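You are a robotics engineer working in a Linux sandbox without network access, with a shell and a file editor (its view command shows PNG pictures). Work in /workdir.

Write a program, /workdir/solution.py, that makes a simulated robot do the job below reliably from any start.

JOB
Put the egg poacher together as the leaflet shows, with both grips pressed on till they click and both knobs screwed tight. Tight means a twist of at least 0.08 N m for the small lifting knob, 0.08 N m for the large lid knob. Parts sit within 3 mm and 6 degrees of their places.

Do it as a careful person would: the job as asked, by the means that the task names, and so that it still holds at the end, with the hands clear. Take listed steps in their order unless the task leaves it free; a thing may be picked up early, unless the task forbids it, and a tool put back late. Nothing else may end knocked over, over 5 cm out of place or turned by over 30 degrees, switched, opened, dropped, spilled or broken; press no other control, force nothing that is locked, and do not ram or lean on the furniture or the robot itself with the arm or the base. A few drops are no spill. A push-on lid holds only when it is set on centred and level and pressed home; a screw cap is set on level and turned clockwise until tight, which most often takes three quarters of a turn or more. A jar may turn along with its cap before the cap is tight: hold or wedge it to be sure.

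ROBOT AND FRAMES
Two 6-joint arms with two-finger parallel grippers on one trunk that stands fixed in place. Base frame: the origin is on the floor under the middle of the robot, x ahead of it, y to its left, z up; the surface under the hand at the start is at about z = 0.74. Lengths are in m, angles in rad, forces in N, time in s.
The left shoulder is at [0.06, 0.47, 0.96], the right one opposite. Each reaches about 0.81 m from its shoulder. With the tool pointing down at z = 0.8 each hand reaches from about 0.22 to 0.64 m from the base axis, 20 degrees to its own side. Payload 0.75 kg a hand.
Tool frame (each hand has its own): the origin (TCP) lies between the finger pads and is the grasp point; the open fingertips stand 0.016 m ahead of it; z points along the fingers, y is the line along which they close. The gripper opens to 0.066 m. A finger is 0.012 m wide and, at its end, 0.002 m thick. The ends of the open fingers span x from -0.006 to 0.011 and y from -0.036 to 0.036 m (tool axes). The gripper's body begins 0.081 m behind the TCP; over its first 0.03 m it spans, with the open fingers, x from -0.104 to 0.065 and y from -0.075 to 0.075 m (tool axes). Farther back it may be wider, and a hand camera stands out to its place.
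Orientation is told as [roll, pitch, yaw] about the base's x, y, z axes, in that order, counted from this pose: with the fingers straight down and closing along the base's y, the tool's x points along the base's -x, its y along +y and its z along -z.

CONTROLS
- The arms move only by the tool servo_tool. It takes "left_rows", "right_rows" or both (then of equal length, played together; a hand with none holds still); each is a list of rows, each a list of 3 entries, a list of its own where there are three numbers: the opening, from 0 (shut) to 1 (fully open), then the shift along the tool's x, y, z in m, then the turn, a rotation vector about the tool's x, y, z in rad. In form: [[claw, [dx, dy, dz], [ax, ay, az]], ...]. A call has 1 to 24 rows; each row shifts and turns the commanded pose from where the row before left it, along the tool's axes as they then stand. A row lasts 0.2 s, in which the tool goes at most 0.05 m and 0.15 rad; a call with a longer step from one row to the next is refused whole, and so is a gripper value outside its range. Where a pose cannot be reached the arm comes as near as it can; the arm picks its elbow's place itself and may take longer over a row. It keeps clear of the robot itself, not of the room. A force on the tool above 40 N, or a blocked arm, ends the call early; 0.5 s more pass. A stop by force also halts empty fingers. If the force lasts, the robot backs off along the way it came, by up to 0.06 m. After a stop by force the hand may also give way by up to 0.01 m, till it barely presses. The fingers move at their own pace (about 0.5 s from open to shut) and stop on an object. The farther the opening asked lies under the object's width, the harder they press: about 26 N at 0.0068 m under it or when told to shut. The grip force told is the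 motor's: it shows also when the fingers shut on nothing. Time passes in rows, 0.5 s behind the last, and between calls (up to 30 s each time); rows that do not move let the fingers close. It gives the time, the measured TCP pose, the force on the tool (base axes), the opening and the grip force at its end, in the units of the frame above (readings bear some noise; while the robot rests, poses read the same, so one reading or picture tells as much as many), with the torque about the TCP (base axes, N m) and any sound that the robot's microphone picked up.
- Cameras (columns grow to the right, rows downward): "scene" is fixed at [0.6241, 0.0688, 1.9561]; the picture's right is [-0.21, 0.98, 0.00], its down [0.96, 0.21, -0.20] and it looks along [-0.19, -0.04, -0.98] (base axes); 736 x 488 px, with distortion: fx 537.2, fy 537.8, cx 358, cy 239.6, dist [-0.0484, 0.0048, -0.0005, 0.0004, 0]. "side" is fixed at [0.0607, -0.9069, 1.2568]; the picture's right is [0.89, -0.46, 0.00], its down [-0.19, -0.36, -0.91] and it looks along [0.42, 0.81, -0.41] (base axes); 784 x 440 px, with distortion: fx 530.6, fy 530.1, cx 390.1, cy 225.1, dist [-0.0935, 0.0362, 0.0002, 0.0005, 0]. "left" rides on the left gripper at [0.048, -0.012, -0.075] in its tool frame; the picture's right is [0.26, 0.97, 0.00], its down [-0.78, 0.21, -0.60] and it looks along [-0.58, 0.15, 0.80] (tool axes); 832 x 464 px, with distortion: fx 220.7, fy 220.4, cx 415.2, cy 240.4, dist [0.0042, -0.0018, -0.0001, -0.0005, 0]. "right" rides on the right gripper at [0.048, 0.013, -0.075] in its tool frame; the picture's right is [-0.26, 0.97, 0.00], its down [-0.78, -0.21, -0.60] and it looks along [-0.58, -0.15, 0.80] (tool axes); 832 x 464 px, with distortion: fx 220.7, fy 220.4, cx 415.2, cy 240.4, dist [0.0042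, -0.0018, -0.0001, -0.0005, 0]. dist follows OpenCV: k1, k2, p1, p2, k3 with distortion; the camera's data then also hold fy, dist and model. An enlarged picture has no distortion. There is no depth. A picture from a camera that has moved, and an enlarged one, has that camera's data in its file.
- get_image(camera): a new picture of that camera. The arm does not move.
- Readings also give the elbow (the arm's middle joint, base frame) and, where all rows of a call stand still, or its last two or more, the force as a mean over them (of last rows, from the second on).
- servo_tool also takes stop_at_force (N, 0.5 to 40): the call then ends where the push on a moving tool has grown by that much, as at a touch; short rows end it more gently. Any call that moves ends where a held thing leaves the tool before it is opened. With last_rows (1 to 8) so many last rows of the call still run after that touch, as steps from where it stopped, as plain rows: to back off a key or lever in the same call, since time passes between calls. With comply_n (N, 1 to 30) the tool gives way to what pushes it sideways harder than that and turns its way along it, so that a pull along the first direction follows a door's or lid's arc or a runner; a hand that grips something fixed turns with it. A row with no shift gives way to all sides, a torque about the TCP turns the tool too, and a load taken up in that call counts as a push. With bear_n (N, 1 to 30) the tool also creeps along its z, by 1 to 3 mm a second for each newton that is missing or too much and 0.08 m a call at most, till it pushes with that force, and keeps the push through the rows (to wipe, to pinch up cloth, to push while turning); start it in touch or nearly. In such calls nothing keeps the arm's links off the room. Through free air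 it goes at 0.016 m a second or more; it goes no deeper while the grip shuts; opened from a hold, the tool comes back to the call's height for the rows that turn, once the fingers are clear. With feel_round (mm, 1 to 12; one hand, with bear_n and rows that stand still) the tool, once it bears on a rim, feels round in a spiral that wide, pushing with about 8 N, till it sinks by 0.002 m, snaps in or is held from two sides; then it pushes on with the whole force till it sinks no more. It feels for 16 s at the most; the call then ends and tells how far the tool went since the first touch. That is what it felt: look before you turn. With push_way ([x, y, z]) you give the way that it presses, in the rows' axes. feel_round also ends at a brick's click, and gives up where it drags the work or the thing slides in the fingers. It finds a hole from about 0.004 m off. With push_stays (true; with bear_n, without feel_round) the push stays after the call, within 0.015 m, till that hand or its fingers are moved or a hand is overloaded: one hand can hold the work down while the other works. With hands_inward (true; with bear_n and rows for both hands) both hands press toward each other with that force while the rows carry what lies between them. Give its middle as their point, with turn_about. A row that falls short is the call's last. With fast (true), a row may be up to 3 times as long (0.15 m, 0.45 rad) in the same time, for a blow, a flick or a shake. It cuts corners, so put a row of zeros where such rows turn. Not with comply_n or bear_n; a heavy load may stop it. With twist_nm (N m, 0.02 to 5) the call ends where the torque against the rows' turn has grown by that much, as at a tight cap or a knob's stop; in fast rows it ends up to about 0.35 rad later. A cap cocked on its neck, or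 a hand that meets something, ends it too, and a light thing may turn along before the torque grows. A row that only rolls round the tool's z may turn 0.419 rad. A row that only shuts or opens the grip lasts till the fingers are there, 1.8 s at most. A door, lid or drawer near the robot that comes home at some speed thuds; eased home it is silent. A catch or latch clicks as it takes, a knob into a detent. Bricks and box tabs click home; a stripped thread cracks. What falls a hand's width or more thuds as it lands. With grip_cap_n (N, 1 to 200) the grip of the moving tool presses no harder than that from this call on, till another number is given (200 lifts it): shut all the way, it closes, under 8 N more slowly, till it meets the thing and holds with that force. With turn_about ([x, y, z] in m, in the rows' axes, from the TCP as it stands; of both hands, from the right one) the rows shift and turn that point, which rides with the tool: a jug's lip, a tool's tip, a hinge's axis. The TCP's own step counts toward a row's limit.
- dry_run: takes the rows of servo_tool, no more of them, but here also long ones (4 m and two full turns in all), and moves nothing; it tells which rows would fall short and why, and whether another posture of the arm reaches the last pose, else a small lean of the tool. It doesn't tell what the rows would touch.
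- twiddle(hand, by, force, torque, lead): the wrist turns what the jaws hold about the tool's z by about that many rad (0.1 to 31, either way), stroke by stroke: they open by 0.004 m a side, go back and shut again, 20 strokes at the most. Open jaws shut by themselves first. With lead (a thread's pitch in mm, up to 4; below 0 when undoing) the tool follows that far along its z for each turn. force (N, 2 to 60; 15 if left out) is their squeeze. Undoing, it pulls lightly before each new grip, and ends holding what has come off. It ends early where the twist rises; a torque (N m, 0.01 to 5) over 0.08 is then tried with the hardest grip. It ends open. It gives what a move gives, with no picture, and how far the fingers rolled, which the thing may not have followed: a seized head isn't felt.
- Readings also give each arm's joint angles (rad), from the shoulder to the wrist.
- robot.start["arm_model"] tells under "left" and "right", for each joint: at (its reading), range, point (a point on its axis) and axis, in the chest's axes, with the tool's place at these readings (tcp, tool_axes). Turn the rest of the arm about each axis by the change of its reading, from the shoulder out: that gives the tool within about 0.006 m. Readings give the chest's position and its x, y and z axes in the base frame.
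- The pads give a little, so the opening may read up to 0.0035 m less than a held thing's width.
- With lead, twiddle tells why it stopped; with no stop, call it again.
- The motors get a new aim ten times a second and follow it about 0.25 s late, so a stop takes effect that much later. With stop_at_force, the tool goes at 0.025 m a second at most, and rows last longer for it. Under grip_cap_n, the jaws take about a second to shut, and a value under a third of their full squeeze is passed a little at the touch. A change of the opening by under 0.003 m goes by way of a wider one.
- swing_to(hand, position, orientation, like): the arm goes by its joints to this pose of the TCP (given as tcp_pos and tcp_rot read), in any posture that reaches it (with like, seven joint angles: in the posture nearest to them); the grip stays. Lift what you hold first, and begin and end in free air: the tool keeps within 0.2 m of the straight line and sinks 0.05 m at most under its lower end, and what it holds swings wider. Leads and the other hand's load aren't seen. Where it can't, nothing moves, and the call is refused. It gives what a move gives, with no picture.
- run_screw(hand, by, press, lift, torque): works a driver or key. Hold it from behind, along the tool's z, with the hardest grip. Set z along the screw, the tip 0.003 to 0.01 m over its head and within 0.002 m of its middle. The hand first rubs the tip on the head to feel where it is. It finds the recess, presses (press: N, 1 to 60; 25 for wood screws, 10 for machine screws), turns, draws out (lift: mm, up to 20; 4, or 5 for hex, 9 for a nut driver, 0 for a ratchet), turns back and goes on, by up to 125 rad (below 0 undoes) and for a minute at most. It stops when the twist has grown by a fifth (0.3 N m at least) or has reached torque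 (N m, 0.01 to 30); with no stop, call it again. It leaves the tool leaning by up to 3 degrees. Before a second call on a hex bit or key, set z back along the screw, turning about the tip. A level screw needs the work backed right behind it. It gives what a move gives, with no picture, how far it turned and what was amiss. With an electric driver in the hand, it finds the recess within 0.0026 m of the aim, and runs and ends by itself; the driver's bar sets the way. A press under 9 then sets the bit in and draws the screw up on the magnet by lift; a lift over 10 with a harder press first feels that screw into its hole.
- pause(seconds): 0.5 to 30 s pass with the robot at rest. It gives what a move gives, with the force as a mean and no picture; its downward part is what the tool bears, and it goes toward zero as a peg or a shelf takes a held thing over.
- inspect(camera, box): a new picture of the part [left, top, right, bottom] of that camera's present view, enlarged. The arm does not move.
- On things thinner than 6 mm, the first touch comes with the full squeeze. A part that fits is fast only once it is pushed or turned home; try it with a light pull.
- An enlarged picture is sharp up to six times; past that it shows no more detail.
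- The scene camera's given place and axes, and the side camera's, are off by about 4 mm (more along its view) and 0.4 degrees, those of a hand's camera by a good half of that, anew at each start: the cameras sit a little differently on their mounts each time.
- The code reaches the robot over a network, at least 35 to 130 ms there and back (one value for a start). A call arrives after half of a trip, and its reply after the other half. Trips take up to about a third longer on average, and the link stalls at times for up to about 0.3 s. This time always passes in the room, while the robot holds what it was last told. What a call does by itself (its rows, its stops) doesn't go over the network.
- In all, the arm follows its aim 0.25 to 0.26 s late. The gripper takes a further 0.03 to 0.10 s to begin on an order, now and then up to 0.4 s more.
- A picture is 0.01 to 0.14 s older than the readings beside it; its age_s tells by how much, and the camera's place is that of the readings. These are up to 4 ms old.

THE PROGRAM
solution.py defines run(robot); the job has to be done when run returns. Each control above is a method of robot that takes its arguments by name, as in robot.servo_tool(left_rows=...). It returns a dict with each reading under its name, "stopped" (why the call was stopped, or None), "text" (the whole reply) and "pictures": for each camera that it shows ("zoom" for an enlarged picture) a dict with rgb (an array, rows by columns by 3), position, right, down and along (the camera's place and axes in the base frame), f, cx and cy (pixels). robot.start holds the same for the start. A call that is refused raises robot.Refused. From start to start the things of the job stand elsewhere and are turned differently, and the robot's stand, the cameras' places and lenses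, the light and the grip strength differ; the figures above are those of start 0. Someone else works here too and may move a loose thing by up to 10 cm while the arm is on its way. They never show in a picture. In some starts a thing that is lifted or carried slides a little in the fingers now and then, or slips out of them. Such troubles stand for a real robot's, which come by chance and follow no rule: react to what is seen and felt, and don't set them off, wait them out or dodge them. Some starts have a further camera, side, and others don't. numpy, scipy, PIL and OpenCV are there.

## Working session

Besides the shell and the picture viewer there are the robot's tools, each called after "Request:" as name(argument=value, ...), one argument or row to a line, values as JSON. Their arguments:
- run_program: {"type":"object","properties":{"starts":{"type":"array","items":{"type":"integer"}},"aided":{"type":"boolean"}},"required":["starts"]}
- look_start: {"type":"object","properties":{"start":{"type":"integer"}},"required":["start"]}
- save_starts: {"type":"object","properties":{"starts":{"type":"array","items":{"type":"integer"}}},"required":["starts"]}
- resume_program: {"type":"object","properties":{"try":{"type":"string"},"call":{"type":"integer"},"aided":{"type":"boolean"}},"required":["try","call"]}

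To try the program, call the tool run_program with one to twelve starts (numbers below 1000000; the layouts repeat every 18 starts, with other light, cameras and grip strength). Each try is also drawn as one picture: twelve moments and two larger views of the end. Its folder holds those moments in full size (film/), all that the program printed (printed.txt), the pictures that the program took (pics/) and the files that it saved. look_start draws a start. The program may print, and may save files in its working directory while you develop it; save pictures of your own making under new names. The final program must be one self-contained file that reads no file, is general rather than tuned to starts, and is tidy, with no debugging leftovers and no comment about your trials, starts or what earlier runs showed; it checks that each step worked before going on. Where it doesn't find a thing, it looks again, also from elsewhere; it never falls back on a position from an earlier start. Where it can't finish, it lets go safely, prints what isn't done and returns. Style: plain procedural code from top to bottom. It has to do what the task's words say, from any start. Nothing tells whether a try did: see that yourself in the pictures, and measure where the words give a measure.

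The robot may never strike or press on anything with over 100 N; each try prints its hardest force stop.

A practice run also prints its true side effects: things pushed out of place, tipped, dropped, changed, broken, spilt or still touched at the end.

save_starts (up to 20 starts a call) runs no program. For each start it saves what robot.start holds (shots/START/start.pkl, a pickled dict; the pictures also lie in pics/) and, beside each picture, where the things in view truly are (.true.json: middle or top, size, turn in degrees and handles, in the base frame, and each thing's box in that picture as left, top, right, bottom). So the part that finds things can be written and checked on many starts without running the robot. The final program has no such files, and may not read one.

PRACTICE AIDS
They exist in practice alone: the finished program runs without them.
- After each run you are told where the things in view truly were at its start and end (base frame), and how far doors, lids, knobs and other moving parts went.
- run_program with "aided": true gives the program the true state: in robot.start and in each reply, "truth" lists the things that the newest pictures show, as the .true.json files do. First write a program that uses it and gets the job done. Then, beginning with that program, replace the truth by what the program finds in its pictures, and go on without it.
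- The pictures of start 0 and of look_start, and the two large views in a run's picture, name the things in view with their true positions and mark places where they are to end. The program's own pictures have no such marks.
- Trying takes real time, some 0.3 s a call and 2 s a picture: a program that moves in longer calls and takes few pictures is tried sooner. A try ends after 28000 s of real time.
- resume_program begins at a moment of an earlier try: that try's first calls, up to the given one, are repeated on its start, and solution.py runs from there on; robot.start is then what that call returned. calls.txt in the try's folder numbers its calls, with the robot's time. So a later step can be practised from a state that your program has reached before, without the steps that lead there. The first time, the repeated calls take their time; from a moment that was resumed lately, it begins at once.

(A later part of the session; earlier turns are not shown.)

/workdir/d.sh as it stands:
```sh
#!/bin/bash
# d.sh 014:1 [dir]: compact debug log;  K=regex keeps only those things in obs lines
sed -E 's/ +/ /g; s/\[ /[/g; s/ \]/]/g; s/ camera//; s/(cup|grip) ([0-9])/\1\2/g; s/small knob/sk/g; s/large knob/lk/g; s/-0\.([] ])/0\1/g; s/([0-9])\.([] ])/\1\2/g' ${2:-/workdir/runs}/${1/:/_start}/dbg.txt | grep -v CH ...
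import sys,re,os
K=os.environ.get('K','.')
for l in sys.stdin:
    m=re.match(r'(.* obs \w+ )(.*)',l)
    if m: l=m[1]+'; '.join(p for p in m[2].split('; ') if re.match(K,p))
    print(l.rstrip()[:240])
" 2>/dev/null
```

Request:
run_program(
  starts=[17,19,20,22,25,26,27,29,31,32,33,34],
)

```text
start 17: the program ran to its end; ended at 969 s after 784 calls; force stops 0; side effects: none; picture: runs/021_start17/film.png
truly, at the start (base frame, m): poaching pan middle [0.515, 0.025, 0.784], turned -90.0 degrees; cup plate middle [0.567, 0.384, 0.764], turned 178.0 degrees; poaching cup middle [0.321, 0.408, 0.776], turned 86.0 degrees; poaching cup middle [0.342, 0.24, 0.776], turned 90.0 degrees; poaching cup middle [0.33, 0.132, 0.776], turned -99.0 degrees; poaching cup middle [0.342, -0.09, 0.776], turned -90.0 degrees; poaching cup middle [0.31, -0.18, 0.776], turned 98.0 degrees; poaching cup middle [0.311, -0.288, 0.776], turned -140.0 degrees; poacher lid middle [0.527, -0.362, 0.787], turned 4.0 degrees; pan grip middle [0.391, 0.499, 0.758], turned -58.0 degrees; pan grip middle [0.308, -0.441, 0.759], turned -155.0 degrees; small lifting knob middle [0.528, 0.22, 0.765], turned 166.0 degrees; large lid knob middle [0.34, -0.011, 0.766], turned -90.0 degrees; long beech board middle [0.47, 0.025, 0.746], turned -90.0 degrees
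truly, at the end (base frame, m): poaching pan middle [0.512, 0.028, 0.784], turned -89.0 degrees; cup plate middle [0.512, 0.029, 0.811], turned 150.0 degrees; poaching cup middle [0.436, 0.03, 0.799], turned 180.0 degrees; poaching cup middle [0.475, 0.095, 0.799], turned 119.0 degrees; poaching cup middle [0.473, -0.034, 0.799], turned -120.0 degrees; poaching cup middle [0.55, -0.037, 0.799], turned -60.0 degrees; poaching cup middle [0.31, -0.18, 0.776], turned 98.0 degrees; poaching cup middle [0.424, -0.176, 0.776], turned -180.0 degrees; poacher lid middle [0.527, -0.362, 0.787], turned 4.0 degrees; pan grip middle [0.51, 0.178, 0.814], turned -90.0 degrees; pan grip middle [0.514, -0.122, 0.814], turned -89.0 degrees; small lifting knob middle [0.512, 0.029, 0.827], turned 166.0 degrees; large lid knob middle [0.34, -0.011, 0.766], turned -90.0 degrees
Trying again: the grip 1 is not where it was.
Trying again: no hand can bring the cup 1 to its place.
Trying again: no hand can bring the cup 1 to its place.
Trying again: no hand can bring the cup 1 to its place.
Trying again: no hand can bring the cup 1 to its place.
Trying again: no hand can bring the cup 1 to its place.
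Trying again: no hand can bring the cup 1 to its place.
Trying again: no hand can bring the cup 1 to its place.
Trying again: no hand can bring the cup 1 to its place.
Trying again: no hand can bring the cup 1 to its place.
Stopped: no hand can bring the cup 1 to its place. Not done: setting in the cups, putting on the lid, screwing on the lid knob, the last check.

start 19: the program ran to its end; ended at 920 s after 628 calls; force stops 0; side effects: none; picture: runs/021_start19/film.png
truly, at the start (base frame, m): poaching pan middle [0.508, 0.005, 0.784], turned -90.0 degrees; cup plate middle [0.483, 0.431, 0.764], turned 87.0 degrees; poaching cup middle [0.298, 0.341, 0.776], turned 153.0 degrees; poaching cup middle [0.336, 0.222, 0.776], turned 90.0 degrees; poaching cup middle [0.336, 0.122, 0.776], turned 90.0 degrees; poaching cup middle [0.334, -0.109, 0.776], turned -90.0 degrees; poaching cup middle [0.333, -0.209, 0.776], turned -90.0 degrees; poaching cup middle [0.332, -0.309, 0.776], turned -90.0 degrees; poacher lid middle [0.538, -0.396, 0.787], turned -20.0 degrees; pan grip middle [0.31, 0.437, 0.763], turned 13.0 degrees; pan grip middle [0.271, -0.474, 0.751], turned -174.0 degrees; small lifting knob middle [0.316, 0.021, 0.765], turned 178.0 degrees; large lid knob middle [0.332, -0.029, 0.766], turned -90.0 degrees; long beech board middle [0.463, 0.005, 0.746], turned -90.0 degrees
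truly, at the end (base frame, m): poaching pan middle [0.497, 0.006, 0.784], turned -89.0 degrees; cup plate middle [0.497, 0.008, 0.811], turned -89.0 degrees; poaching cup middle [0.459, 0.074, 0.799], turned 121.0 degrees; poaching cup middle [0.534, 0.073, 0.799], turned 62.0 degrees; poaching cup middle [0.573, 0.011, 0.799], turned 1.0 degrees; poaching cup middle [0.46, -0.058, 0.799], turned -120.0 degrees; poaching cup middle [0.422, 0.008, 0.799], turned -179.0 degrees; poaching cup middle [0.535, -0.059, 0.799], turned -60.0 degrees; poacher lid middle [0.496, 0.007, 0.844], turned -37.0 degrees; pan grip middle [0.495, 0.156, 0.814], turned -90.0 degrees; pan grip middle [0.499, -0.144, 0.814], turned 91.0 degrees; small lifting knob middle [0.497, 0.008, 0.827], turned 88.0 degrees; large lid knob middle [0.496, 0.007, 0.884], turned -138.0 degrees
Trying again: the large knob is not where it was.
The poacher is put together.

start 20: the program ran to its end; ended at 1045 s after 774 calls; force stops 0; side effects: none; picture: runs/021_start20/film.png
truly, at the start (base frame, m): poaching pan middle [0.554, 0.006, 0.784], turned 82.0 degrees; cup plate middle [0.562, 0.35, 0.764], turned 94.0 degrees; poaching cup middle [0.319, 0.497, 0.764], turned -32.0 degrees; poaching cup middle [0.335, 0.214, 0.776], turned 92.0 degrees; poaching cup middle [0.338, 0.114, 0.776], turned 92.0 degrees; poaching cup middle [0.349, -0.071, 0.776], turned 165.0 degrees; poaching cup middle [0.347, -0.216, 0.776], turned -88.0 degrees; poaching cup middle [0.35, -0.316, 0.776], turned -88.0 degrees; poacher lid middle [0.581, -0.385, 0.786], turned 116.0 degrees; pan grip middle [0.391, 0.383, 0.763], turned 55.0 degrees; pan grip middle [0.327, -0.431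, 0.763], turned -33.0 degrees; small lifting knob middle [0.344, 0.293, 0.765], turned 74.0 degrees; large lid knob middle [0.319, 0.029, 0.766], turned 58.0 degrees; long beech board middle [0.469, 0.002, 0.746], turned -88.0 degrees
truly, at the end (base frame, m): poaching pan middle [0.549, 0.01, 0.784], turned 83.0 degrees; cup plate middle [0.55, 0.01, 0.811], turned 22.0 degrees; poaching cup middle [0.596, 0.071, 0.799], turned 52.0 degrees; poaching cup middle [0.523, 0.08, 0.799], turned 112.0 degrees; poaching cup middle [0.625, 0.001, 0.799], turned -8.0 degrees; poaching cup middle [0.578, -0.058, 0.799], turned -68.0 degrees; poaching cup middle [0.504, -0.049, 0.799], turned -128.0 degrees; poaching cup middle [0.475, 0.021, 0.799], turned 173.0 degrees; poacher lid middle [0.549, 0.011, 0.844], turned 165.0 degrees; pan grip middle [0.569, 0.158, 0.814], turned -97.0 degrees; pan grip middle [0.53, -0.139, 0.814], turned 83.0 degrees; small lifting knob middle [0.55, 0.01, 0.827], turned 52.0 degrees; large lid knob middle [0.549, 0.011, 0.884], turned 101.0 degrees
Trying again: the fingers missed the grip 2.
Trying again: the cup 4 lies otherwise than planned.
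Trying again: the cup 5 lies otherwise than planned.
The poacher is put together.

start 22: the program ran to its end; ended at 945 s after 664 calls; force stops 0; side effects: none; picture: runs/021_start22/film.png
truly, at the start (base frame, m): poaching pan middle [0.473, 0.077, 0.784], turned -90.0 degrees; cup plate middle [0.475, 0.392, 0.764], turned -90.0 degrees; poaching cup middle [0.299, 0.392, 0.776], turned 90.0 degrees; poaching cup middle [0.299, 0.292, 0.776], turned 90.0 degrees; poaching cup middle [0.3, 0.192, 0.776], turned 90.0 degrees; poaching cup middle [0.3, -0.038, 0.776], turned -90.0 degrees; poaching cup middle [0.3, -0.138, 0.776], turned -90.0 degrees; poaching cup middle [0.3, -0.238, 0.776], turned -90.0 degrees; poacher lid middle [0.547, -0.298, 0.785], turned -91.0 degrees; pan grip middle [0.307, 0.522, 0.763], turned -60.0 degrees; pan grip middle [0.363, -0.401, 0.758], turned -165.0 degrees; small lifting knob middle [0.365, -0.151, 0.765], turned -115.0 degrees; large lid knob middle [0.298, 0.041, 0.766], turned -90.0 degrees; long beech board middle [0.428, 0.077, 0.746], turned -90.0 degrees; egg poacher leaflet middle [0.757, 0.066, 0.873], turned -98.0 degrees
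truly, at the end (base frame, m): poaching pan middle [0.468, 0.078, 0.784], turned -91.0 degrees; cup plate middle [0.468, 0.078, 0.811], turned -91.0 degrees; poaching cup middle [0.394, 0.079, 0.799], turned 179.0 degrees; poaching cup middle [0.432, 0.143, 0.799], turned 118.0 degrees; poaching cup middle [0.507, 0.143, 0.799], turned 59.0 degrees; poaching cup middle [0.505, 0.012, 0.799], turned -61.0 degrees; poaching cup middle [0.429, 0.013, 0.799], turned -119.0 degrees; poaching cup middle [0.542, 0.077, 0.799], turned -1.0 degrees; poacher lid middle [0.467, 0.079, 0.844], turned -8.0 degrees; pan grip middle [0.47, 0.228, 0.814], turned 89.0 degrees; pan grip middle [0.466, -0.072, 0.814], turned -91.0 degrees; small lifting knob middle [0.468, 0.078, 0.827], turned 170.0 degrees; large lid knob middle [0.467, 0.079, 0.884], turned -122.0 degrees; long beech board middle [0.428, 0.077, 0.746], turned -90.0 degrees
Trying again: the cup 4 is not where it was.
The poacher is put together.

start 25: the program ran to its end; ended at 1016 s after 733 calls; force stops 0; side effects: none; picture: runs/021_start25/film.png
truly, at the start (base frame, m): poaching pan middle [0.529, 0.025, 0.784], turned -88.0 degrees; cup plate middle [0.522, 0.34, 0.764], turned -88.0 degrees; poaching cup middle [0.319, 0.507, 0.764], turned 106.0 degrees; poaching cup middle [0.349, 0.235, 0.776], turned 92.0 degrees; poaching cup middle [0.324, 0.097, 0.776], turned -17.0 degrees; poaching cup middle [0.359, -0.095, 0.776], turned -88.0 degrees; poaching cup middle [0.397, -0.19, 0.776], turned 177.0 degrees; poaching cup middle [0.372, -0.319, 0.776], turned 85.0 degrees; poacher lid middle [0.568, -0.399, 0.786], turned 92.0 degrees; pan grip middle [0.329, 0.389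, 0.763], turned 43.0 degrees; pan grip middle [0.364, -0.451, 0.759], turned 152.0 degrees; small lifting knob middle [0.47, -0.182, 0.765], turned 49.0 degrees; large lid knob middle [0.329, -0.013, 0.766], turned 113.0 degrees; long beech board middle [0.484, 0.024, 0.746], turned -88.0 degrees
truly, at the end (base frame, m): poaching pan middle [0.521, 0.03, 0.784], turned -88.0 degrees; cup plate middle [0.52, 0.031, 0.811], turned 92.0 degrees; poaching cup middle [0.48, 0.095, 0.799], turned 121.0 degrees; poaching cup middle [0.555, 0.098, 0.799], turned 60.0 degrees; poaching cup middle [0.594, 0.034, 0.799], turned 3.0 degrees; poaching cup middle [0.485, -0.036, 0.799], turned -118.0 degrees; poaching cup middle [0.56, -0.034, 0.799], turned -58.0 degrees; poaching cup middle [0.445, 0.029, 0.799], turned -178.0 degrees; poacher lid middle [0.52, 0.032, 0.844], turned 150.0 degrees; pan grip middle [0.516, 0.18, 0.814], turned -88.0 degrees; pan grip middle [0.526, -0.12, 0.814], turned -88.0 degrees; small lifting knob middle [0.52, 0.031, 0.827], turned -99.0 degrees; large lid knob middle [0.52, 0.032, 0.884], turned 68.0 degrees
Trying again: the fingers missed the grip 1.
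The poacher is put together.

start 26: the program ran to its end; ended at 972 s after 686 calls; force stops 0; side effects: none; picture: runs/021_start26/film.png
truly, at the start (base frame, m): poaching pan middle [0.524, 0.062, 0.784], turned -90.0 degrees; cup plate middle [0.599, 0.44, 0.764], turned 86.0 degrees; poaching cup middle [0.351, 0.377, 0.776], turned 90.0 degrees; poaching cup middle [0.337, 0.276, 0.776], turned 106.0 degrees; poaching cup middle [0.351, 0.177, 0.776], turned 90.0 degrees; poaching cup middle [0.351, -0.053, 0.776], turned -90.0 degrees; poaching cup middle [0.351, -0.153, 0.776], turned -90.0 degrees; poaching cup middle [0.351, -0.253, 0.776], turned -90.0 degrees; poacher lid middle [0.529, -0.309, 0.787], turned -1.0 degrees; pan grip middle [0.377, 0.487, 0.763], turned 178.0 degrees; pan grip middle [0.313, -0.406, 0.759], turned 131.0 degrees; small lifting knob middle [0.278, -0.066, 0.753], turned 89.0 degrees; large lid knob middle [0.312, 0.042, 0.766], turned 43.0 degrees; long beech board middle [0.479, 0.062, 0.746], turned -90.0 degrees
truly, at the end (base frame, m): poaching pan middle [0.517, 0.067, 0.784], turned -89.0 degrees; cup plate middle [0.516, 0.067, 0.811], turned -90.0 degrees; poaching cup middle [0.479, 0.133, 0.799], turned 119.0 degrees; poaching cup middle [0.553, 0.134, 0.799], turned 61.0 degrees; poaching cup middle [0.591, 0.069, 0.799], turned 0.0 degrees; poaching cup middle [0.479, 0.002, 0.799], turned -120.0 degrees; poaching cup middle [0.441, 0.068, 0.799], turned 180.0 degrees; poaching cup middle [0.554, 0.002, 0.799], turned -60.0 degrees; poacher lid middle [0.516, 0.068, 0.844], turned -50.0 degrees; pan grip middle [0.516, 0.217, 0.814], turned -90.0 degrees; pan grip middle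 [0.518, -0.083, 0.814], turned -89.0 degrees; small lifting knob middle [0.516, 0.067, 0.827], turned 44.0 degrees; large lid knob middle [0.516, 0.068, 0.884], turned -8.0 degrees
Trying again: the cup 5 is not where it was.
Trying again: the cup 6 lies otherwise than planned.
The poacher is put together.

start 27: the program ran to its end; ended at 1010 s after 746 calls; force stops 0; side effects: none; picture: runs/021_start27/film.png
truly, at the start (base frame, m): poaching pan middle [0.51, 0.019, 0.784], turned -90.0 degrees; cup plate middle [0.539, 0.341, 0.764], turned -18.0 degrees; poaching cup middle [0.321, 0.34, 0.776], turned -19.0 degrees; poaching cup middle [0.339, 0.235, 0.776], turned 90.0 degrees; poaching cup middle [0.338, 0.135, 0.776], turned 90.0 degrees; poaching cup middle [0.337, -0.095, 0.776], turned -90.0 degrees; poaching cup middle [0.319, -0.194, 0.776], turned -1.0 degrees; poaching cup middle [0.335, -0.295, 0.776], turned -90.0 degrees; poacher lid middle [0.552, -0.375, 0.786], turned 159.0 degrees; pan grip middle [0.309, 0.502, 0.753], turned 105.0 degrees; pan grip middle [0.309, -0.407, 0.763], turned -169.0 degrees; small lifting knob middle [0.301, 0.066, 0.765], turned -82.0 degrees; large lid knob middle [0.335, -0.016, 0.766], turned -90.0 degrees; long beech board middle [0.465, 0.02, 0.746], turned -90.0 degrees
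truly, at the end (base frame, m): poaching pan middle [0.498, 0.025, 0.784], turned -89.0 degrees; cup plate middle [0.497, 0.026, 0.811], turned -149.0 degrees; poaching cup middle [0.573, 0.028, 0.799], turned 0.0 degrees; poaching cup middle [0.458, 0.091, 0.799], turned 122.0 degrees; poaching cup middle [0.533, 0.092, 0.799], turned 61.0 degrees; poaching cup middle [0.46, -0.04, 0.799], turned -120.0 degrees; poaching cup middle [0.536, -0.037, 0.799], turned -59.0 degrees; poaching cup middle [0.422, 0.025, 0.799], turned -178.0 degrees; poacher lid middle [0.497, 0.026, 0.844], turned 130.0 degrees; pan grip middle [0.495, 0.175, 0.814], turned 91.0 degrees; pan grip middle [0.501, -0.125, 0.814], turned -89.0 degrees; small lifting knob middle [0.497, 0.026, 0.827], turned -170.0 degrees; large lid knob middle [0.497, 0.026, 0.884], turned -132.0 degrees
Trying again: the cup 5 is not where it was.
The poacher is put together.

start 29: the program ran to its end; ended at 931 s after 619 calls; force stops 0; side effects: none; picture: runs/021_start29/film.png
truly, at the start (base frame, m): poaching pan middle [0.528, 0.006, 0.784], turned -89.0 degrees; cup plate middle [0.561, 0.317, 0.764], turned -9.0 degrees; poaching cup middle [0.351, 0.319, 0.776], turned 91.0 degrees; poaching cup middle [0.329, 0.217, 0.776], turned -32.0 degrees; poaching cup middle [0.354, 0.119, 0.776], turned 91.0 degrees; poaching cup middle [0.356, -0.111, 0.776], turned -89.0 degrees; poaching cup middle [0.329, -0.483, 0.764], turned -123.0 degrees; poaching cup middle [0.358, -0.311, 0.776], turned -89.0 degrees; poacher lid middle [0.578, -0.343, 0.787], turned 7.0 degrees; pan grip middle [0.338, 0.424, 0.763], turned 137.0 degrees; pan grip middle [0.326, -0.198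, 0.763], turned 3.0 degrees; small lifting knob middle [0.352, 0.04, 0.765], turned -89.0 degrees; large lid knob middle [0.33, -0.032, 0.766], turned -59.0 degrees; long beech board middle [0.483, 0.005, 0.746], turned -89.0 degrees
truly, at the end (base frame, m): poaching pan middle [0.516, 0.005, 0.784], turned -87.0 degrees; cup plate middle [0.515, 0.006, 0.811], turned 152.0 degrees; poaching cup middle [0.55, 0.074, 0.799], turned 59.0 degrees; poaching cup middle [0.475, 0.07, 0.799], turned 123.0 degrees; poaching cup middle [0.591, 0.009, 0.799], turned 2.0 degrees; poaching cup middle [0.44, 0.004, 0.799], turned -177.0 degrees; poaching cup middle [0.555, -0.058, 0.799], turned -57.0 degrees; poaching cup middle [0.479, -0.061, 0.799], turned -117.0 degrees; poacher lid middle [0.516, 0.006, 0.844], turned 66.0 degrees; pan grip middle [0.509, 0.154, 0.814], turned -88.0 degrees; pan grip middle [0.523, -0.145, 0.814], turned -87.0 degrees; small lifting knob middle [0.515, 0.006, 0.827], turned 91.0 degrees; large lid knob middle [0.516, 0.006, 0.884], turned -44.0 degrees
The poacher is put together.

start 31: the program ran to its end; ended at 992 s after 699 calls; force stops 0; side effects: none; picture: runs/021_start31/film.png
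truly, at the start (base frame, m): poaching pan middle [0.523, 0.018, 0.784], turned -88.0 degrees; cup plate middle [0.544, 0.419, 0.764], turned 77.0 degrees; poaching cup middle [0.329, 0.386, 0.776], turned -119.0 degrees; poaching cup middle [0.342, 0.227, 0.776], turned 92.0 degrees; poaching cup middle [0.346, 0.127, 0.776], turned 92.0 degrees; poaching cup middle [0.307, 0.011, 0.776], turned 86.0 degrees; poaching cup middle [0.439, -0.21, 0.776], turned 102.0 degrees; poaching cup middle [0.348, -0.288, 0.776], turned 16.0 degrees; poacher lid middle [0.557, -0.395, 0.787], turned -84.0 degrees; pan grip middle [0.313, 0.513, 0.751], turned -99.0 degrees; pan grip middle [0.333, -0.461, 0.758], turned -177.0 degrees; small lifting knob middle [0.284, 0.099, 0.753], turned 110.0 degrees; large lid knob middle [0.383, -0.372, 0.766], turned 96.0 degrees; long beech board middle [0.478, 0.017, 0.746], turned -88.0 degrees
truly, at the end (base frame, m): poaching pan middle [0.515, 0.019, 0.784], turned -89.0 degrees; cup plate middle [0.515, 0.018, 0.811], turned 30.0 degrees; poaching cup middle [0.552, 0.084, 0.799], turned 60.0 degrees; poaching cup middle [0.477, 0.082, 0.799], turned 121.0 degrees; poaching cup middle [0.591, 0.018, 0.799], turned 0.0 degrees; poaching cup middle [0.552, -0.046, 0.799], turned -60.0 degrees; poaching cup middle [0.439, 0.017, 0.799], turned -180.0 degrees; poaching cup middle [0.477, -0.047, 0.799], turned -120.0 degrees; poacher lid middle [0.514, 0.02, 0.844], turned -124.0 degrees; pan grip middle [0.513, 0.169, 0.814], turned 90.0 degrees; pan grip middle [0.517, -0.131, 0.814], turned -89.0 degrees; small lifting knob middle [0.515, 0.018, 0.827], turned 4.0 degrees; large lid knob middle [0.514, 0.02, 0.884], turned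 28.0 degrees
Trying again: the lid lies otherwise than planned.
The poacher is put together.

start 32: the program ran to its end; ended at 927 s after 651 calls; force stops 0; side effects: none; picture: runs/021_start32/film.png
truly, at the start (base frame, m): poaching pan middle [0.565, 0.025, 0.784], turned -90.0 degrees; cup plate middle [0.628, 0.394, 0.764], turned -13.0 degrees; poaching cup middle [0.392, 0.34, 0.776], turned 90.0 degrees; poaching cup middle [0.392, 0.24, 0.776], turned 90.0 degrees; poaching cup middle [0.354, 0.15, 0.776], turned -77.0 degrees; poaching cup middle [0.392, -0.09, 0.776], turned -90.0 degrees; poaching cup middle [0.392, -0.19, 0.776], turned -90.0 degrees; poaching cup middle [0.373, -0.282, 0.776], turned 111.0 degrees; poacher lid middle [0.594, -0.294, 0.787], turned -171.0 degrees; pan grip middle [0.446, 0.433, 0.763], turned -158.0 degrees; pan grip middle [0.37, -0.476, 0.751], turned 85.0 degrees; small lifting knob middle [0.335, 0.036, 0.753], turned 165.0 degrees; large lid knob middle [0.39, -0.011, 0.766], turned -90.0 degrees; long beech board middle [0.52, 0.025, 0.746], turned -90.0 degrees
truly, at the end (base frame, m): poaching pan middle [0.555, 0.025, 0.784], turned -90.0 degrees; cup plate middle [0.554, 0.026, 0.811], turned 149.0 degrees; poaching cup middle [0.517, 0.092, 0.799], turned 121.0 degrees; poaching cup middle [0.591, 0.09, 0.799], turned 59.0 degrees; poaching cup middle [0.63, 0.025, 0.799], turned -2.0 degrees; poaching cup middle [0.517, -0.038, 0.799], turned -121.0 degrees; poaching cup middle [0.591, -0.039, 0.799], turned -61.0 degrees; poaching cup middle [0.479, 0.027, 0.799], turned -178.0 degrees; poacher lid middle [0.554, 0.026, 0.844], turned 162.0 degrees; pan grip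 middle [0.555, 0.175, 0.814], turned -91.0 degrees; pan grip middle [0.555, -0.125, 0.814], turned -89.0 degrees; small lifting knob middle [0.554, 0.026, 0.827], turned 0.0 degrees; large lid knob middle [0.554, 0.026, 0.884], turned -118.0 degrees
The poacher is put together.

start 33: the program ran to its end; ended at 1008 s after 738 calls; force stops 0; side effects: none; picture: runs/021_start33/film.png
truly, at the start (base frame, m): poaching pan middle [0.565, 0.025, 0.784], turned -90.0 degrees; cup plate middle [0.592, 0.437, 0.764], turned -178.0 degrees; poaching cup middle [0.392, 0.304, 0.776], turned -61.0 degrees; poaching cup middle [0.519, 0.26, 0.776], turned -98.0 degrees; poaching cup middle [0.358, 0.177, 0.776], turned 126.0 degrees; poaching cup middle [0.392, -0.09, 0.776], turned -90.0 degrees; poaching cup middle [0.371, -0.197, 0.776], turned -30.0 degrees; poaching cup middle [0.392, -0.29, 0.776], turned -90.0 degrees; poacher lid middle [0.605, -0.347, 0.787], turned -101.0 degrees; pan grip middle [0.356, 0.497, 0.753], turned -59.0 degrees; pan grip middle [0.373, -0.447, 0.758], turned -60.0 degrees; small lifting knob middle [0.618, 0.225, 0.765], turned -92.0 degrees; large lid knob middle [0.354, -0.005, 0.766], turned 14.0 degrees; long beech board middle [0.52, 0.025, 0.746], turned -90.0 degrees
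truly, at the end (base frame, m): poaching pan middle [0.556, 0.028, 0.784], turned -90.0 degrees; cup plate middle [0.555, 0.029, 0.811], turned 90.0 degrees; poaching cup middle [0.594, 0.094, 0.799], turned 60.0 degrees; poaching cup middle [0.518, 0.095, 0.799], turned 119.0 degrees; poaching cup middle [0.632, 0.03, 0.799], turned 0.0 degrees; poaching cup middle [0.518, -0.037, 0.799], turned -121.0 degrees; poaching cup middle [0.479, 0.029, 0.799], turned 180.0 degrees; poaching cup middle [0.594, -0.037, 0.799], turned -60.0 degrees; poacher lid middle [0.557, 0.027, 0.844], turned -172.0 degrees; pan grip middle [0.554, 0.178, 0.814], turned -90.0 degrees; pan grip middle [0.557, -0.122, 0.814], turned 91.0 degrees; small lifting knob middle [0.555, 0.029, 0.827], turned -174.0 degrees; large lid knob middle [0.557, 0.027, 0.884], turned -74.0 degrees
Trying again: the cup 1 lies otherwise than planned.
The poacher is put together.

start 34: the program ran to its end; ended at 944 s after 636 calls; force stops 0; side effects: none; picture: runs/021_start34/film.png
truly, at the start (base frame, m): poaching pan middle [0.511, 0.002, 0.784], turned -91.0 degrees; cup plate middle [0.571, 0.297, 0.764], turned 91.0 degrees; poaching cup middle [0.394, 0.501, 0.764], turned -113.0 degrees; poaching cup middle [0.342, 0.22, 0.776], turned 89.0 degrees; poaching cup middle [0.34, 0.12, 0.776], turned 89.0 degrees; poaching cup middle [0.336, -0.11, 0.776], turned -91.0 degrees; poaching cup middle [0.335, -0.21, 0.776], turned -91.0 degrees; poaching cup middle [0.305, -0.311, 0.776], turned 112.0 degrees; poacher lid middle [0.537, -0.336, 0.787], turned -179.0 degrees; pan grip middle [0.37, 0.388, 0.763], turned -177.0 degrees; pan grip middle [0.29, -0.433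, 0.763], turned -93.0 degrees; small lifting knob middle [0.355, 0.304, 0.765], turned 158.0 degrees; large lid knob middle [0.336, -0.031, 0.766], turned -91.0 degrees; long beech board middle [0.466, 0.003, 0.746], turned -91.0 degrees
truly, at the end (base frame, m): poaching pan middle [0.499, 0.003, 0.784], turned -91.0 degrees; cup plate middle [0.498, 0.004, 0.811], turned -92.0 degrees; poaching cup middle [0.538, 0.069, 0.799], turned 58.0 degrees; poaching cup middle [0.463, 0.071, 0.799], turned 118.0 degrees; poaching cup middle [0.575, 0.004, 0.799], turned -1.0 degrees; poaching cup middle [0.459, -0.06, 0.799], turned -121.0 degrees; poaching cup middle [0.534, -0.063, 0.799], turned -61.0 degrees; poaching cup middle [0.422, 0.008, 0.799], turned 179.0 degrees; poacher lid middle [0.498, 0.005, 0.844], turned 118.0 degrees; pan grip middle [0.503, 0.153, 0.814], turned -93.0 degrees; pan grip middle [0.495, -0.147, 0.814], turned 89.0 degrees; small lifting knob middle [0.498, 0.004, 0.827], turned 82.0 degrees; large lid knob middle [0.498, 0.005, 0.884], turned -115.0 degrees
Trying again: the cup 4 is not where it was.
The poacher is put together.
```

```bash
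cd /workdir; ./d.sh 021:17 | grep -E "CUPS|PLAN|REST|MISHAP|STEP|left [0-9-]|MISS|STROKES" | cut -c1-230 | sed -n 1,60p
```

```text
[0 0s] STEP get_bearings
[18 24s] obs left cup4 0.93/8 d[-2.4 1.3 0 0 0 -1.1]; cup5 0.92/7 d[-2.5 1.2 0 0 0 0.2]; cup6 0.95/8 d[-2.4 1.6 0 0 0 -0.7]; sk 0.76/8 d[-2.8 1.3 0 0 0 0]; lk 0.79/8 d[-2.1 1.4 0 0 0 0]; left 0.94/5 d[2.1 0.5 1.2 0.7 -0.6 -0.3]
[20 26s] obs left plate 0.91/8; cup4 0.86/6 d[0.1 0.6 0 0 0 -1.9]; cup5 0.95/7; sk 0.65/5; left 0.95/5
[22 32s] obs left pan 0.84/5; plate 1.00/0; cup4 0.91/8 d[-0.1 0.3 0 0 0 1.2]; cup6 0.92/5; sk 0.85/8; lk 0.67/8; left 0.98/5
[30 49s] STEP fit_grip grip1
[32 52s] MISHAP the grip1 is not where it was
[56 74s] PLAN grip1 right cost 0.5 pitch -25
[87 113s] MISS grip1 [0.06 -0.07 0.09 0.15] heard: snap
[87 113s] STEP fit_grip grip2
[90 122s] obs left plate 0.86/8 d[0.1 -1.2 0 0 0 -0.1]; grip2 0.90/10 d[-0.3 -1.2 2 0.5 1 0.6]; left 0.93/5
[94 128s] obs left plate 0.94/4; grip2 0.97/10; left 0.96/5
[96 128s] PLAN grip2 left cost 0.2 pitch 5
[98 132s] obs left plate 0.93/3; grip2 0.97/10; left 0.93/5
[101 134s] obs left plate 0.92/2; grip2 0.97/10; left 0.87/5
[106 138s] obs left plate 0.89/4; grip2 0.94/8; left 0.89/5
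[109 143s] obs left pan 0.75/1; plate 0.89/5; grip2 0.90/8; sk 0.44/3; left 0.89/5
[112 145s] obs left pan 0.83/1; plate 0.90/5; grip2 0.88/8; sk 0.59/8; left 0.90/5
[113 145s] obs leftZ pan 0.87/0; plate 0.97/0; grip2 0.99/9; sk 0.66/8; left 0.94/3
[120 154s] obs left pan 0.80/1; plate 0.89/5; grip2 0.93/10; sk 0.75/8; left 0.97/5
[120 154s] MISS grip2 [0.08 0.09 0.09 0.19] heard: snap
[120 154s] STEP fit_cover plate
[120 154s] PLAN plate left cost 0.6 pitch 30
[123 158s] obs left plate 0.90/6; grip2 0.62/1; sk 0.38/2; left 0.98/5
[126 160s] obs left plate 0.93/4; grip2 0.88/1; left 0.94/5
[131 164s] obs left plate 0.94/3; grip2 0.58/5; sk 0.86/2; left 0.97/4
[134 170s] obs left pan 0.84/1; plate 0.93/3 d[0.3 -0.2 -0.8 0 -0.1 0]; left 0.98/4
[137 172s] obs left pan 0.79/1; plate 0.96/3 d[0.3 -0.1 -0.8 0 -0.1 0]; left 0.95/4
[149 185s] obs left pan 0.84/1; plate 0.96/3 d[0.3 -0.2 -0.9 -0.1 -0.1 0]; left 0.95/4
[157 194s] obs left pan 0.86/1; plate 0.95/3; left 0.95/4
[161 198s] obs left pan 0.83/1; plate 0.88/5; left 0.95/5
[161 198s] MISS plate [1.13 0.08 0.35 0.05]
[161 198s] STEP fit_knob sk
[161 198s] PLAN sk left cost 0.6 pitch 35
[163 203s] obs left pan 0.61/2; plate 0.79/2; grip2 0.99/7; cup6 0.91/5; sk 0.90/9; left 0.94/5
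[166 205s] obs left pan 0.58/1; plate 0.62/1; grip2 0.93/5; cup6 0.93/4; sk 0.76/9; left 0.96/5
[172 211s] obs left pan 0.53/1; grip2 1.00/3; cup6 0.92/4; sk 0.79/7 d[0.4 -0.9 -0.1 -0.2 -0.2 0]; left 0.85/4
[175 215s] obs left pan 0.81/1; plate 0.90/5; grip1 1.00/0; sk 0.93/7; left 0.93/4
[178 217s] obs left pan 0.75/1; plate 0.91/4; grip1 0.88/1; sk 0.84/7; left 0.93/4
[179 217s] obs leftZ pan 0.81/0; plate 0.96/3; sk 0.93/7; left 0.92/3
[184 221s] obs left pan 0.83/1; plate 0.95/4; sk 0.90/7; left 0.93/4
[185 221s] obs leftZ pan 0.88/0; plate 0.96/2; sk 0.92/7; left 0.94/2
[189 226s] obs left pan 0.86/2; plate 0.87/6; grip1 0.80/1; sk 0.83/9; left 0.95/5
[189 226s] MISS sk [0.26 5.51 0.6 0.05]
[189 226s] STROKES left [40 15.67 -104.33]
[192 230s] obs left pan 0.81/1; plate 0.88/5; grip2 1.00/6; sk 0.81/9; left 0.93/5
[198 243s] obs left pan 0.79/1; plate 0.91/4; grip1 1.00/1; grip2 1.00/2; sk 0.91/10; left 0.96/5
[202 253s] obs left pan 0.73/1; plate 0.91/4; grip1 1.00/1; grip2 1.00/2; sk 0.86/10; left 0.96/5
[206 263s] obs left pan 0.77/1; plate 0.92/4; grip1 1.00/1; grip2 1.00/2; sk 0.88/10; left 0.96/5
[210 273s] obs left pan 0.78/1; plate 0.93/4; grip1 1.00/1; grip2 1.00/2; sk 0.93/10; left 0.95/5
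[215 284s] obs left pan 0.76/1; plate 0.93/4; grip1 1.00/1; grip2 0.79/2; sk 0.91/10; left 0.97/5
[219 294s] obs left pan 0.77/1; plate 0.93/4; grip1 1.00/1; grip2 1.00/2; sk 0.89/10; left 0.95/5
[223 304s] obs left pan 0.77/1; plate 0.92/4; grip1 1.00/1; grip2 0.94/2; sk 0.87/10; left 0.97/5
[227 314s] obs left pan 0.77/1; plate 0.92/4; grip1 1.00/1; grip2 1.00/2; sk 0.87/10; left 0.97/5
[231 325s] obs left pan 0.80/1; plate 0.92/4; grip1 1.00/1; grip2 1.00/2; sk 0.91/10; left 0.96/5
[235 335s] obs left pan 0.76/1; plate 0.92/4; grip1 1.00/0; grip2 1.00/2; sk 0.95/10; left 0.96/5
[239 345s] obs left pan 0.75/1; plate 0.92/4; grip1 1.00/1; grip2 1.00/2; sk 0.89/10; left 0.96/5
[245 357s] obs left pan 0.77/1; plate 0.92/4; grip1 1.00/0; grip2 1.00/2; sk 0.95/10; left 0.97/5
[250 368s] obs left pan 0.78/1; plate 0.92/4; grip1 1.00/1; grip2 1.00/2; sk 0.85/10; left 0.97/5
[254 378s] obs left pan 0.82/1; plate 0.92/4; grip1 1.00/1; grip2 1.00/2; sk 0.82/10; left 0.97/5
[258 388s] obs left pan 0.79/1; plate 0.93/4; grip1 1.00/1; grip2 1.00/2; sk 0.83/10; left 0.97/5
```

View /workdir/runs/021_start17/film.png

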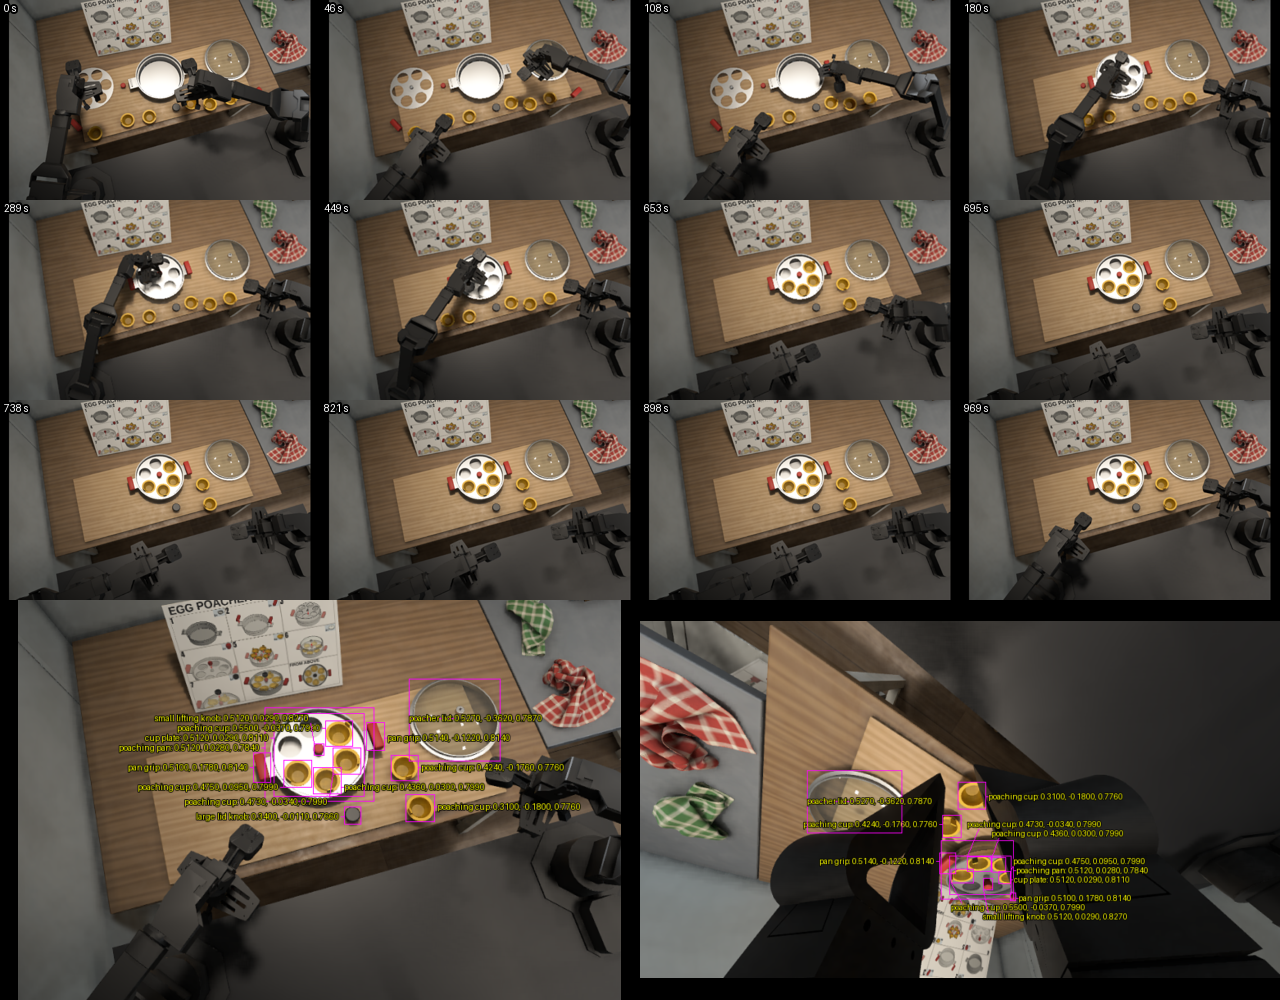

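```bash
cd /workdir && ./d.sh 021:17 | grep -E "\] (CUPS|PLAN cup|REST|MISHAP|plate left)" | cut -c1-150 | sed -n 1,22p; for s in 19 20 22 25 26 27 29 31 32 33 34; do echo "== $s"; ./d.sh 021:$s | grep -E "\] (PLAN cup|REST|plate left|lid left|SLIDE)" | sed -E 's/\[[0-9]+ [0-9]+s\] //; s/PLAN //; s/ cost//; s/ pitch.*//; s/\[.*//' | tr '\n' ';'; echo; ./d.sh 021:$s | grep FINAL | cut -c1-20 >/dev/null; done
```

```text
[32 52s] MISHAP the grip1 is not where it was
[295 447s] plate left -0.3 [0.93 0.08 0.07 0.28]
[298 449s] CUPS cup1 1.0 right; cup2 1.2 right; cup3 1.0 right; cup4 0.6 left; cup5 0.7 left; cup6 0.6 left |
[298 449s] PLAN cup4 left cost 0.6 pitch 10
[332 482s] CUPS cup1 1.0 right; cup2 1.2 right; cup3 1.0 right; cup5 0.4 left; cup6 1.4 left | [0.9 -0.1 0.2 0]
[332 482s] PLAN cup5 left cost 0.4 pitch -10
[363 514s] CUPS cup1 0.9 right; cup2 1.1 right; cup3 0.9 right; cup6 1.0 left | [0.9 0 0.3 0.1]; [1.3 0.4 1.9 1.6]
[363 514s] PLAN cup6 left cost 1.0 pitch 30
[396 548s] CUPS cup1 0.9 right; cup2 1.0 right; cup3 0.8 right | [0.8 0.2 0.3 0.8]; [0.7 0 0.3 2.1]; [2.4 0.1 0.2 0.9]
[396 548s] PLAN cup3 right cost 0.8 pitch 30
[423 579s] CUPS cup1 inf right; cup2 inf right | [0.6 0 0.1 0.2]; [0.8 0.1 0.2 0.8]; [0.5 0.2 0.2 0]; [2.4 0 0.5 0.6]
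[423 579s] REST cup1 right cost 0.0 [420.37 -177.97 752] 0 0
[454 614s] MISHAP no hand can bring the cup1 to its place
[460 614s] CUPS cup1 inf right; cup2 inf right | [0.6 0 0.1 0.2]; [0.8 0.1 0.2 0.8]; [0.5 0.2 0.3 0]; [2.4 0 0.5 0.6]
[460 614s] REST cup1 right cost 0.0 [420.25 -177.96 752] 0 0
[491 654s] MISHAP no hand can bring the cup1 to its place
[497 654s] CUPS cup1 inf right; cup2 inf right | [0.6 0 0.1 0.2]; [0.8 0.1 0.2 0.8]; [0.5 0.2 0.3 0]; [2.4 -0.1 0.5 0.6]
[497 654s] REST cup1 right cost 0.0 [420.24 -177.94 752] 0 0
[527 695s] MISHAP no hand can bring the cup1 to its place
[533 695s] CUPS cup1 inf right; cup2 inf right | [0.6 0 0.1 0.2]; [0.8 0.1 0.2 0.8]; [0.5 0.2 0.3 0]; [2.4 -0.1 0.5 0.6]
[533 695s] REST cup1 right cost 0.0 [420.22 -177.94 752] 0 0
[564 736s] MISHAP no hand can bring the cup1 to its place
== 19
plate left -0.4 ;cup2 left 1.0;cup1 left 0.6;cup6 left 0.7;cup4 right 0.8;cup4 right 0.8;cup5 right 0.5;plate left -0.3 ;cup3 right 1.3;
== 20
REST grip2 left 0.1 ;plate left -0.5 ;cup2 left 0.6;cup4 left 1.2;cup4 left 1.2;cup1 left 1.0;cup5 right 1.3;cup5 right 1.4;cup3 right 1.7;plate left -0.2 ;cup6 right 1.9;
== 22
plate left -0.2 ;cup6 left 0.5;cup4 left 0.1;cup4 left 0.1;cup3 left 0.1;cup5 right 1.4;cup2 right 1.2;REST cup1 right 0.0 ;cup1 left 3.7;
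== 25
REST grip1 left 0.2 ;plate left 0.0 ;cup3 left 0.6;cup6 left 1.0;cup6 left 0.9;cup2 left 2.9;cup1 right 1.2;cup5 right 1.5;plate left -0.0 ;plate left 0.3 ;cup4 right 1.3;
== 26
plate left 0.1 ;cup6 left 0.8;cup6 left 0.8;cup1 left 0.8;cup3 left 0.6;cup5 right 1.3;cup4 right 2.6;plate left -0.2 ;cup2 right 1.7;
== 27
REST grip2 left 0.1 ;cup4 left 1.2;cup5 left 0.5;cup5 left 0.6;cup6 left 0.5;cup3 right 0.8;cup1 right 1.1;cup1 right 1.7;plate left -0.1 ;cup2 right 0.8;
== 29
cup1 left 0.4;cup3 left 0.8;cup4 left 0.6;cup5 right 1.1;cup6 right 4.9;plate left -0.3 ;cup2 right 1.6;
== 31
plate left -0.3 ;cup1 left 0.5;cup5 left 1.1;cup3 left 0.7;cup4 right 0.8;cup2 right 1.1;plate left -0.4 ;REST cup6 right 0.5 ;cup6 right 1.5;
== 32
plate left -0.4 ;cup6 left 0.8;cup1 left 0.8;cup5 left 1.6;cup2 right 1.4;cup3 right 1.7;plate left -0.6 ;cup4 right 1.5;
== 33
REST grip2 left 0.1 ;plate left -0.9 ;cup6 left 1.3;cup4 left 1.3;cup2 left 1.2;cup1 right 1.2;cup5 right 1.2;cup1 right 1.8;plate left -0.4 ;plate left -0.7 ;cup3 right 2.1;
== 34
plate left -0.5 ;cup1 left 0.7;cup2 left 0.8;cup5 left 0.6;cup3 right 0.6;cup6 right 1.1;cup6 right 1.1;plate left -0.1 ;cup4 right 0.7;
```

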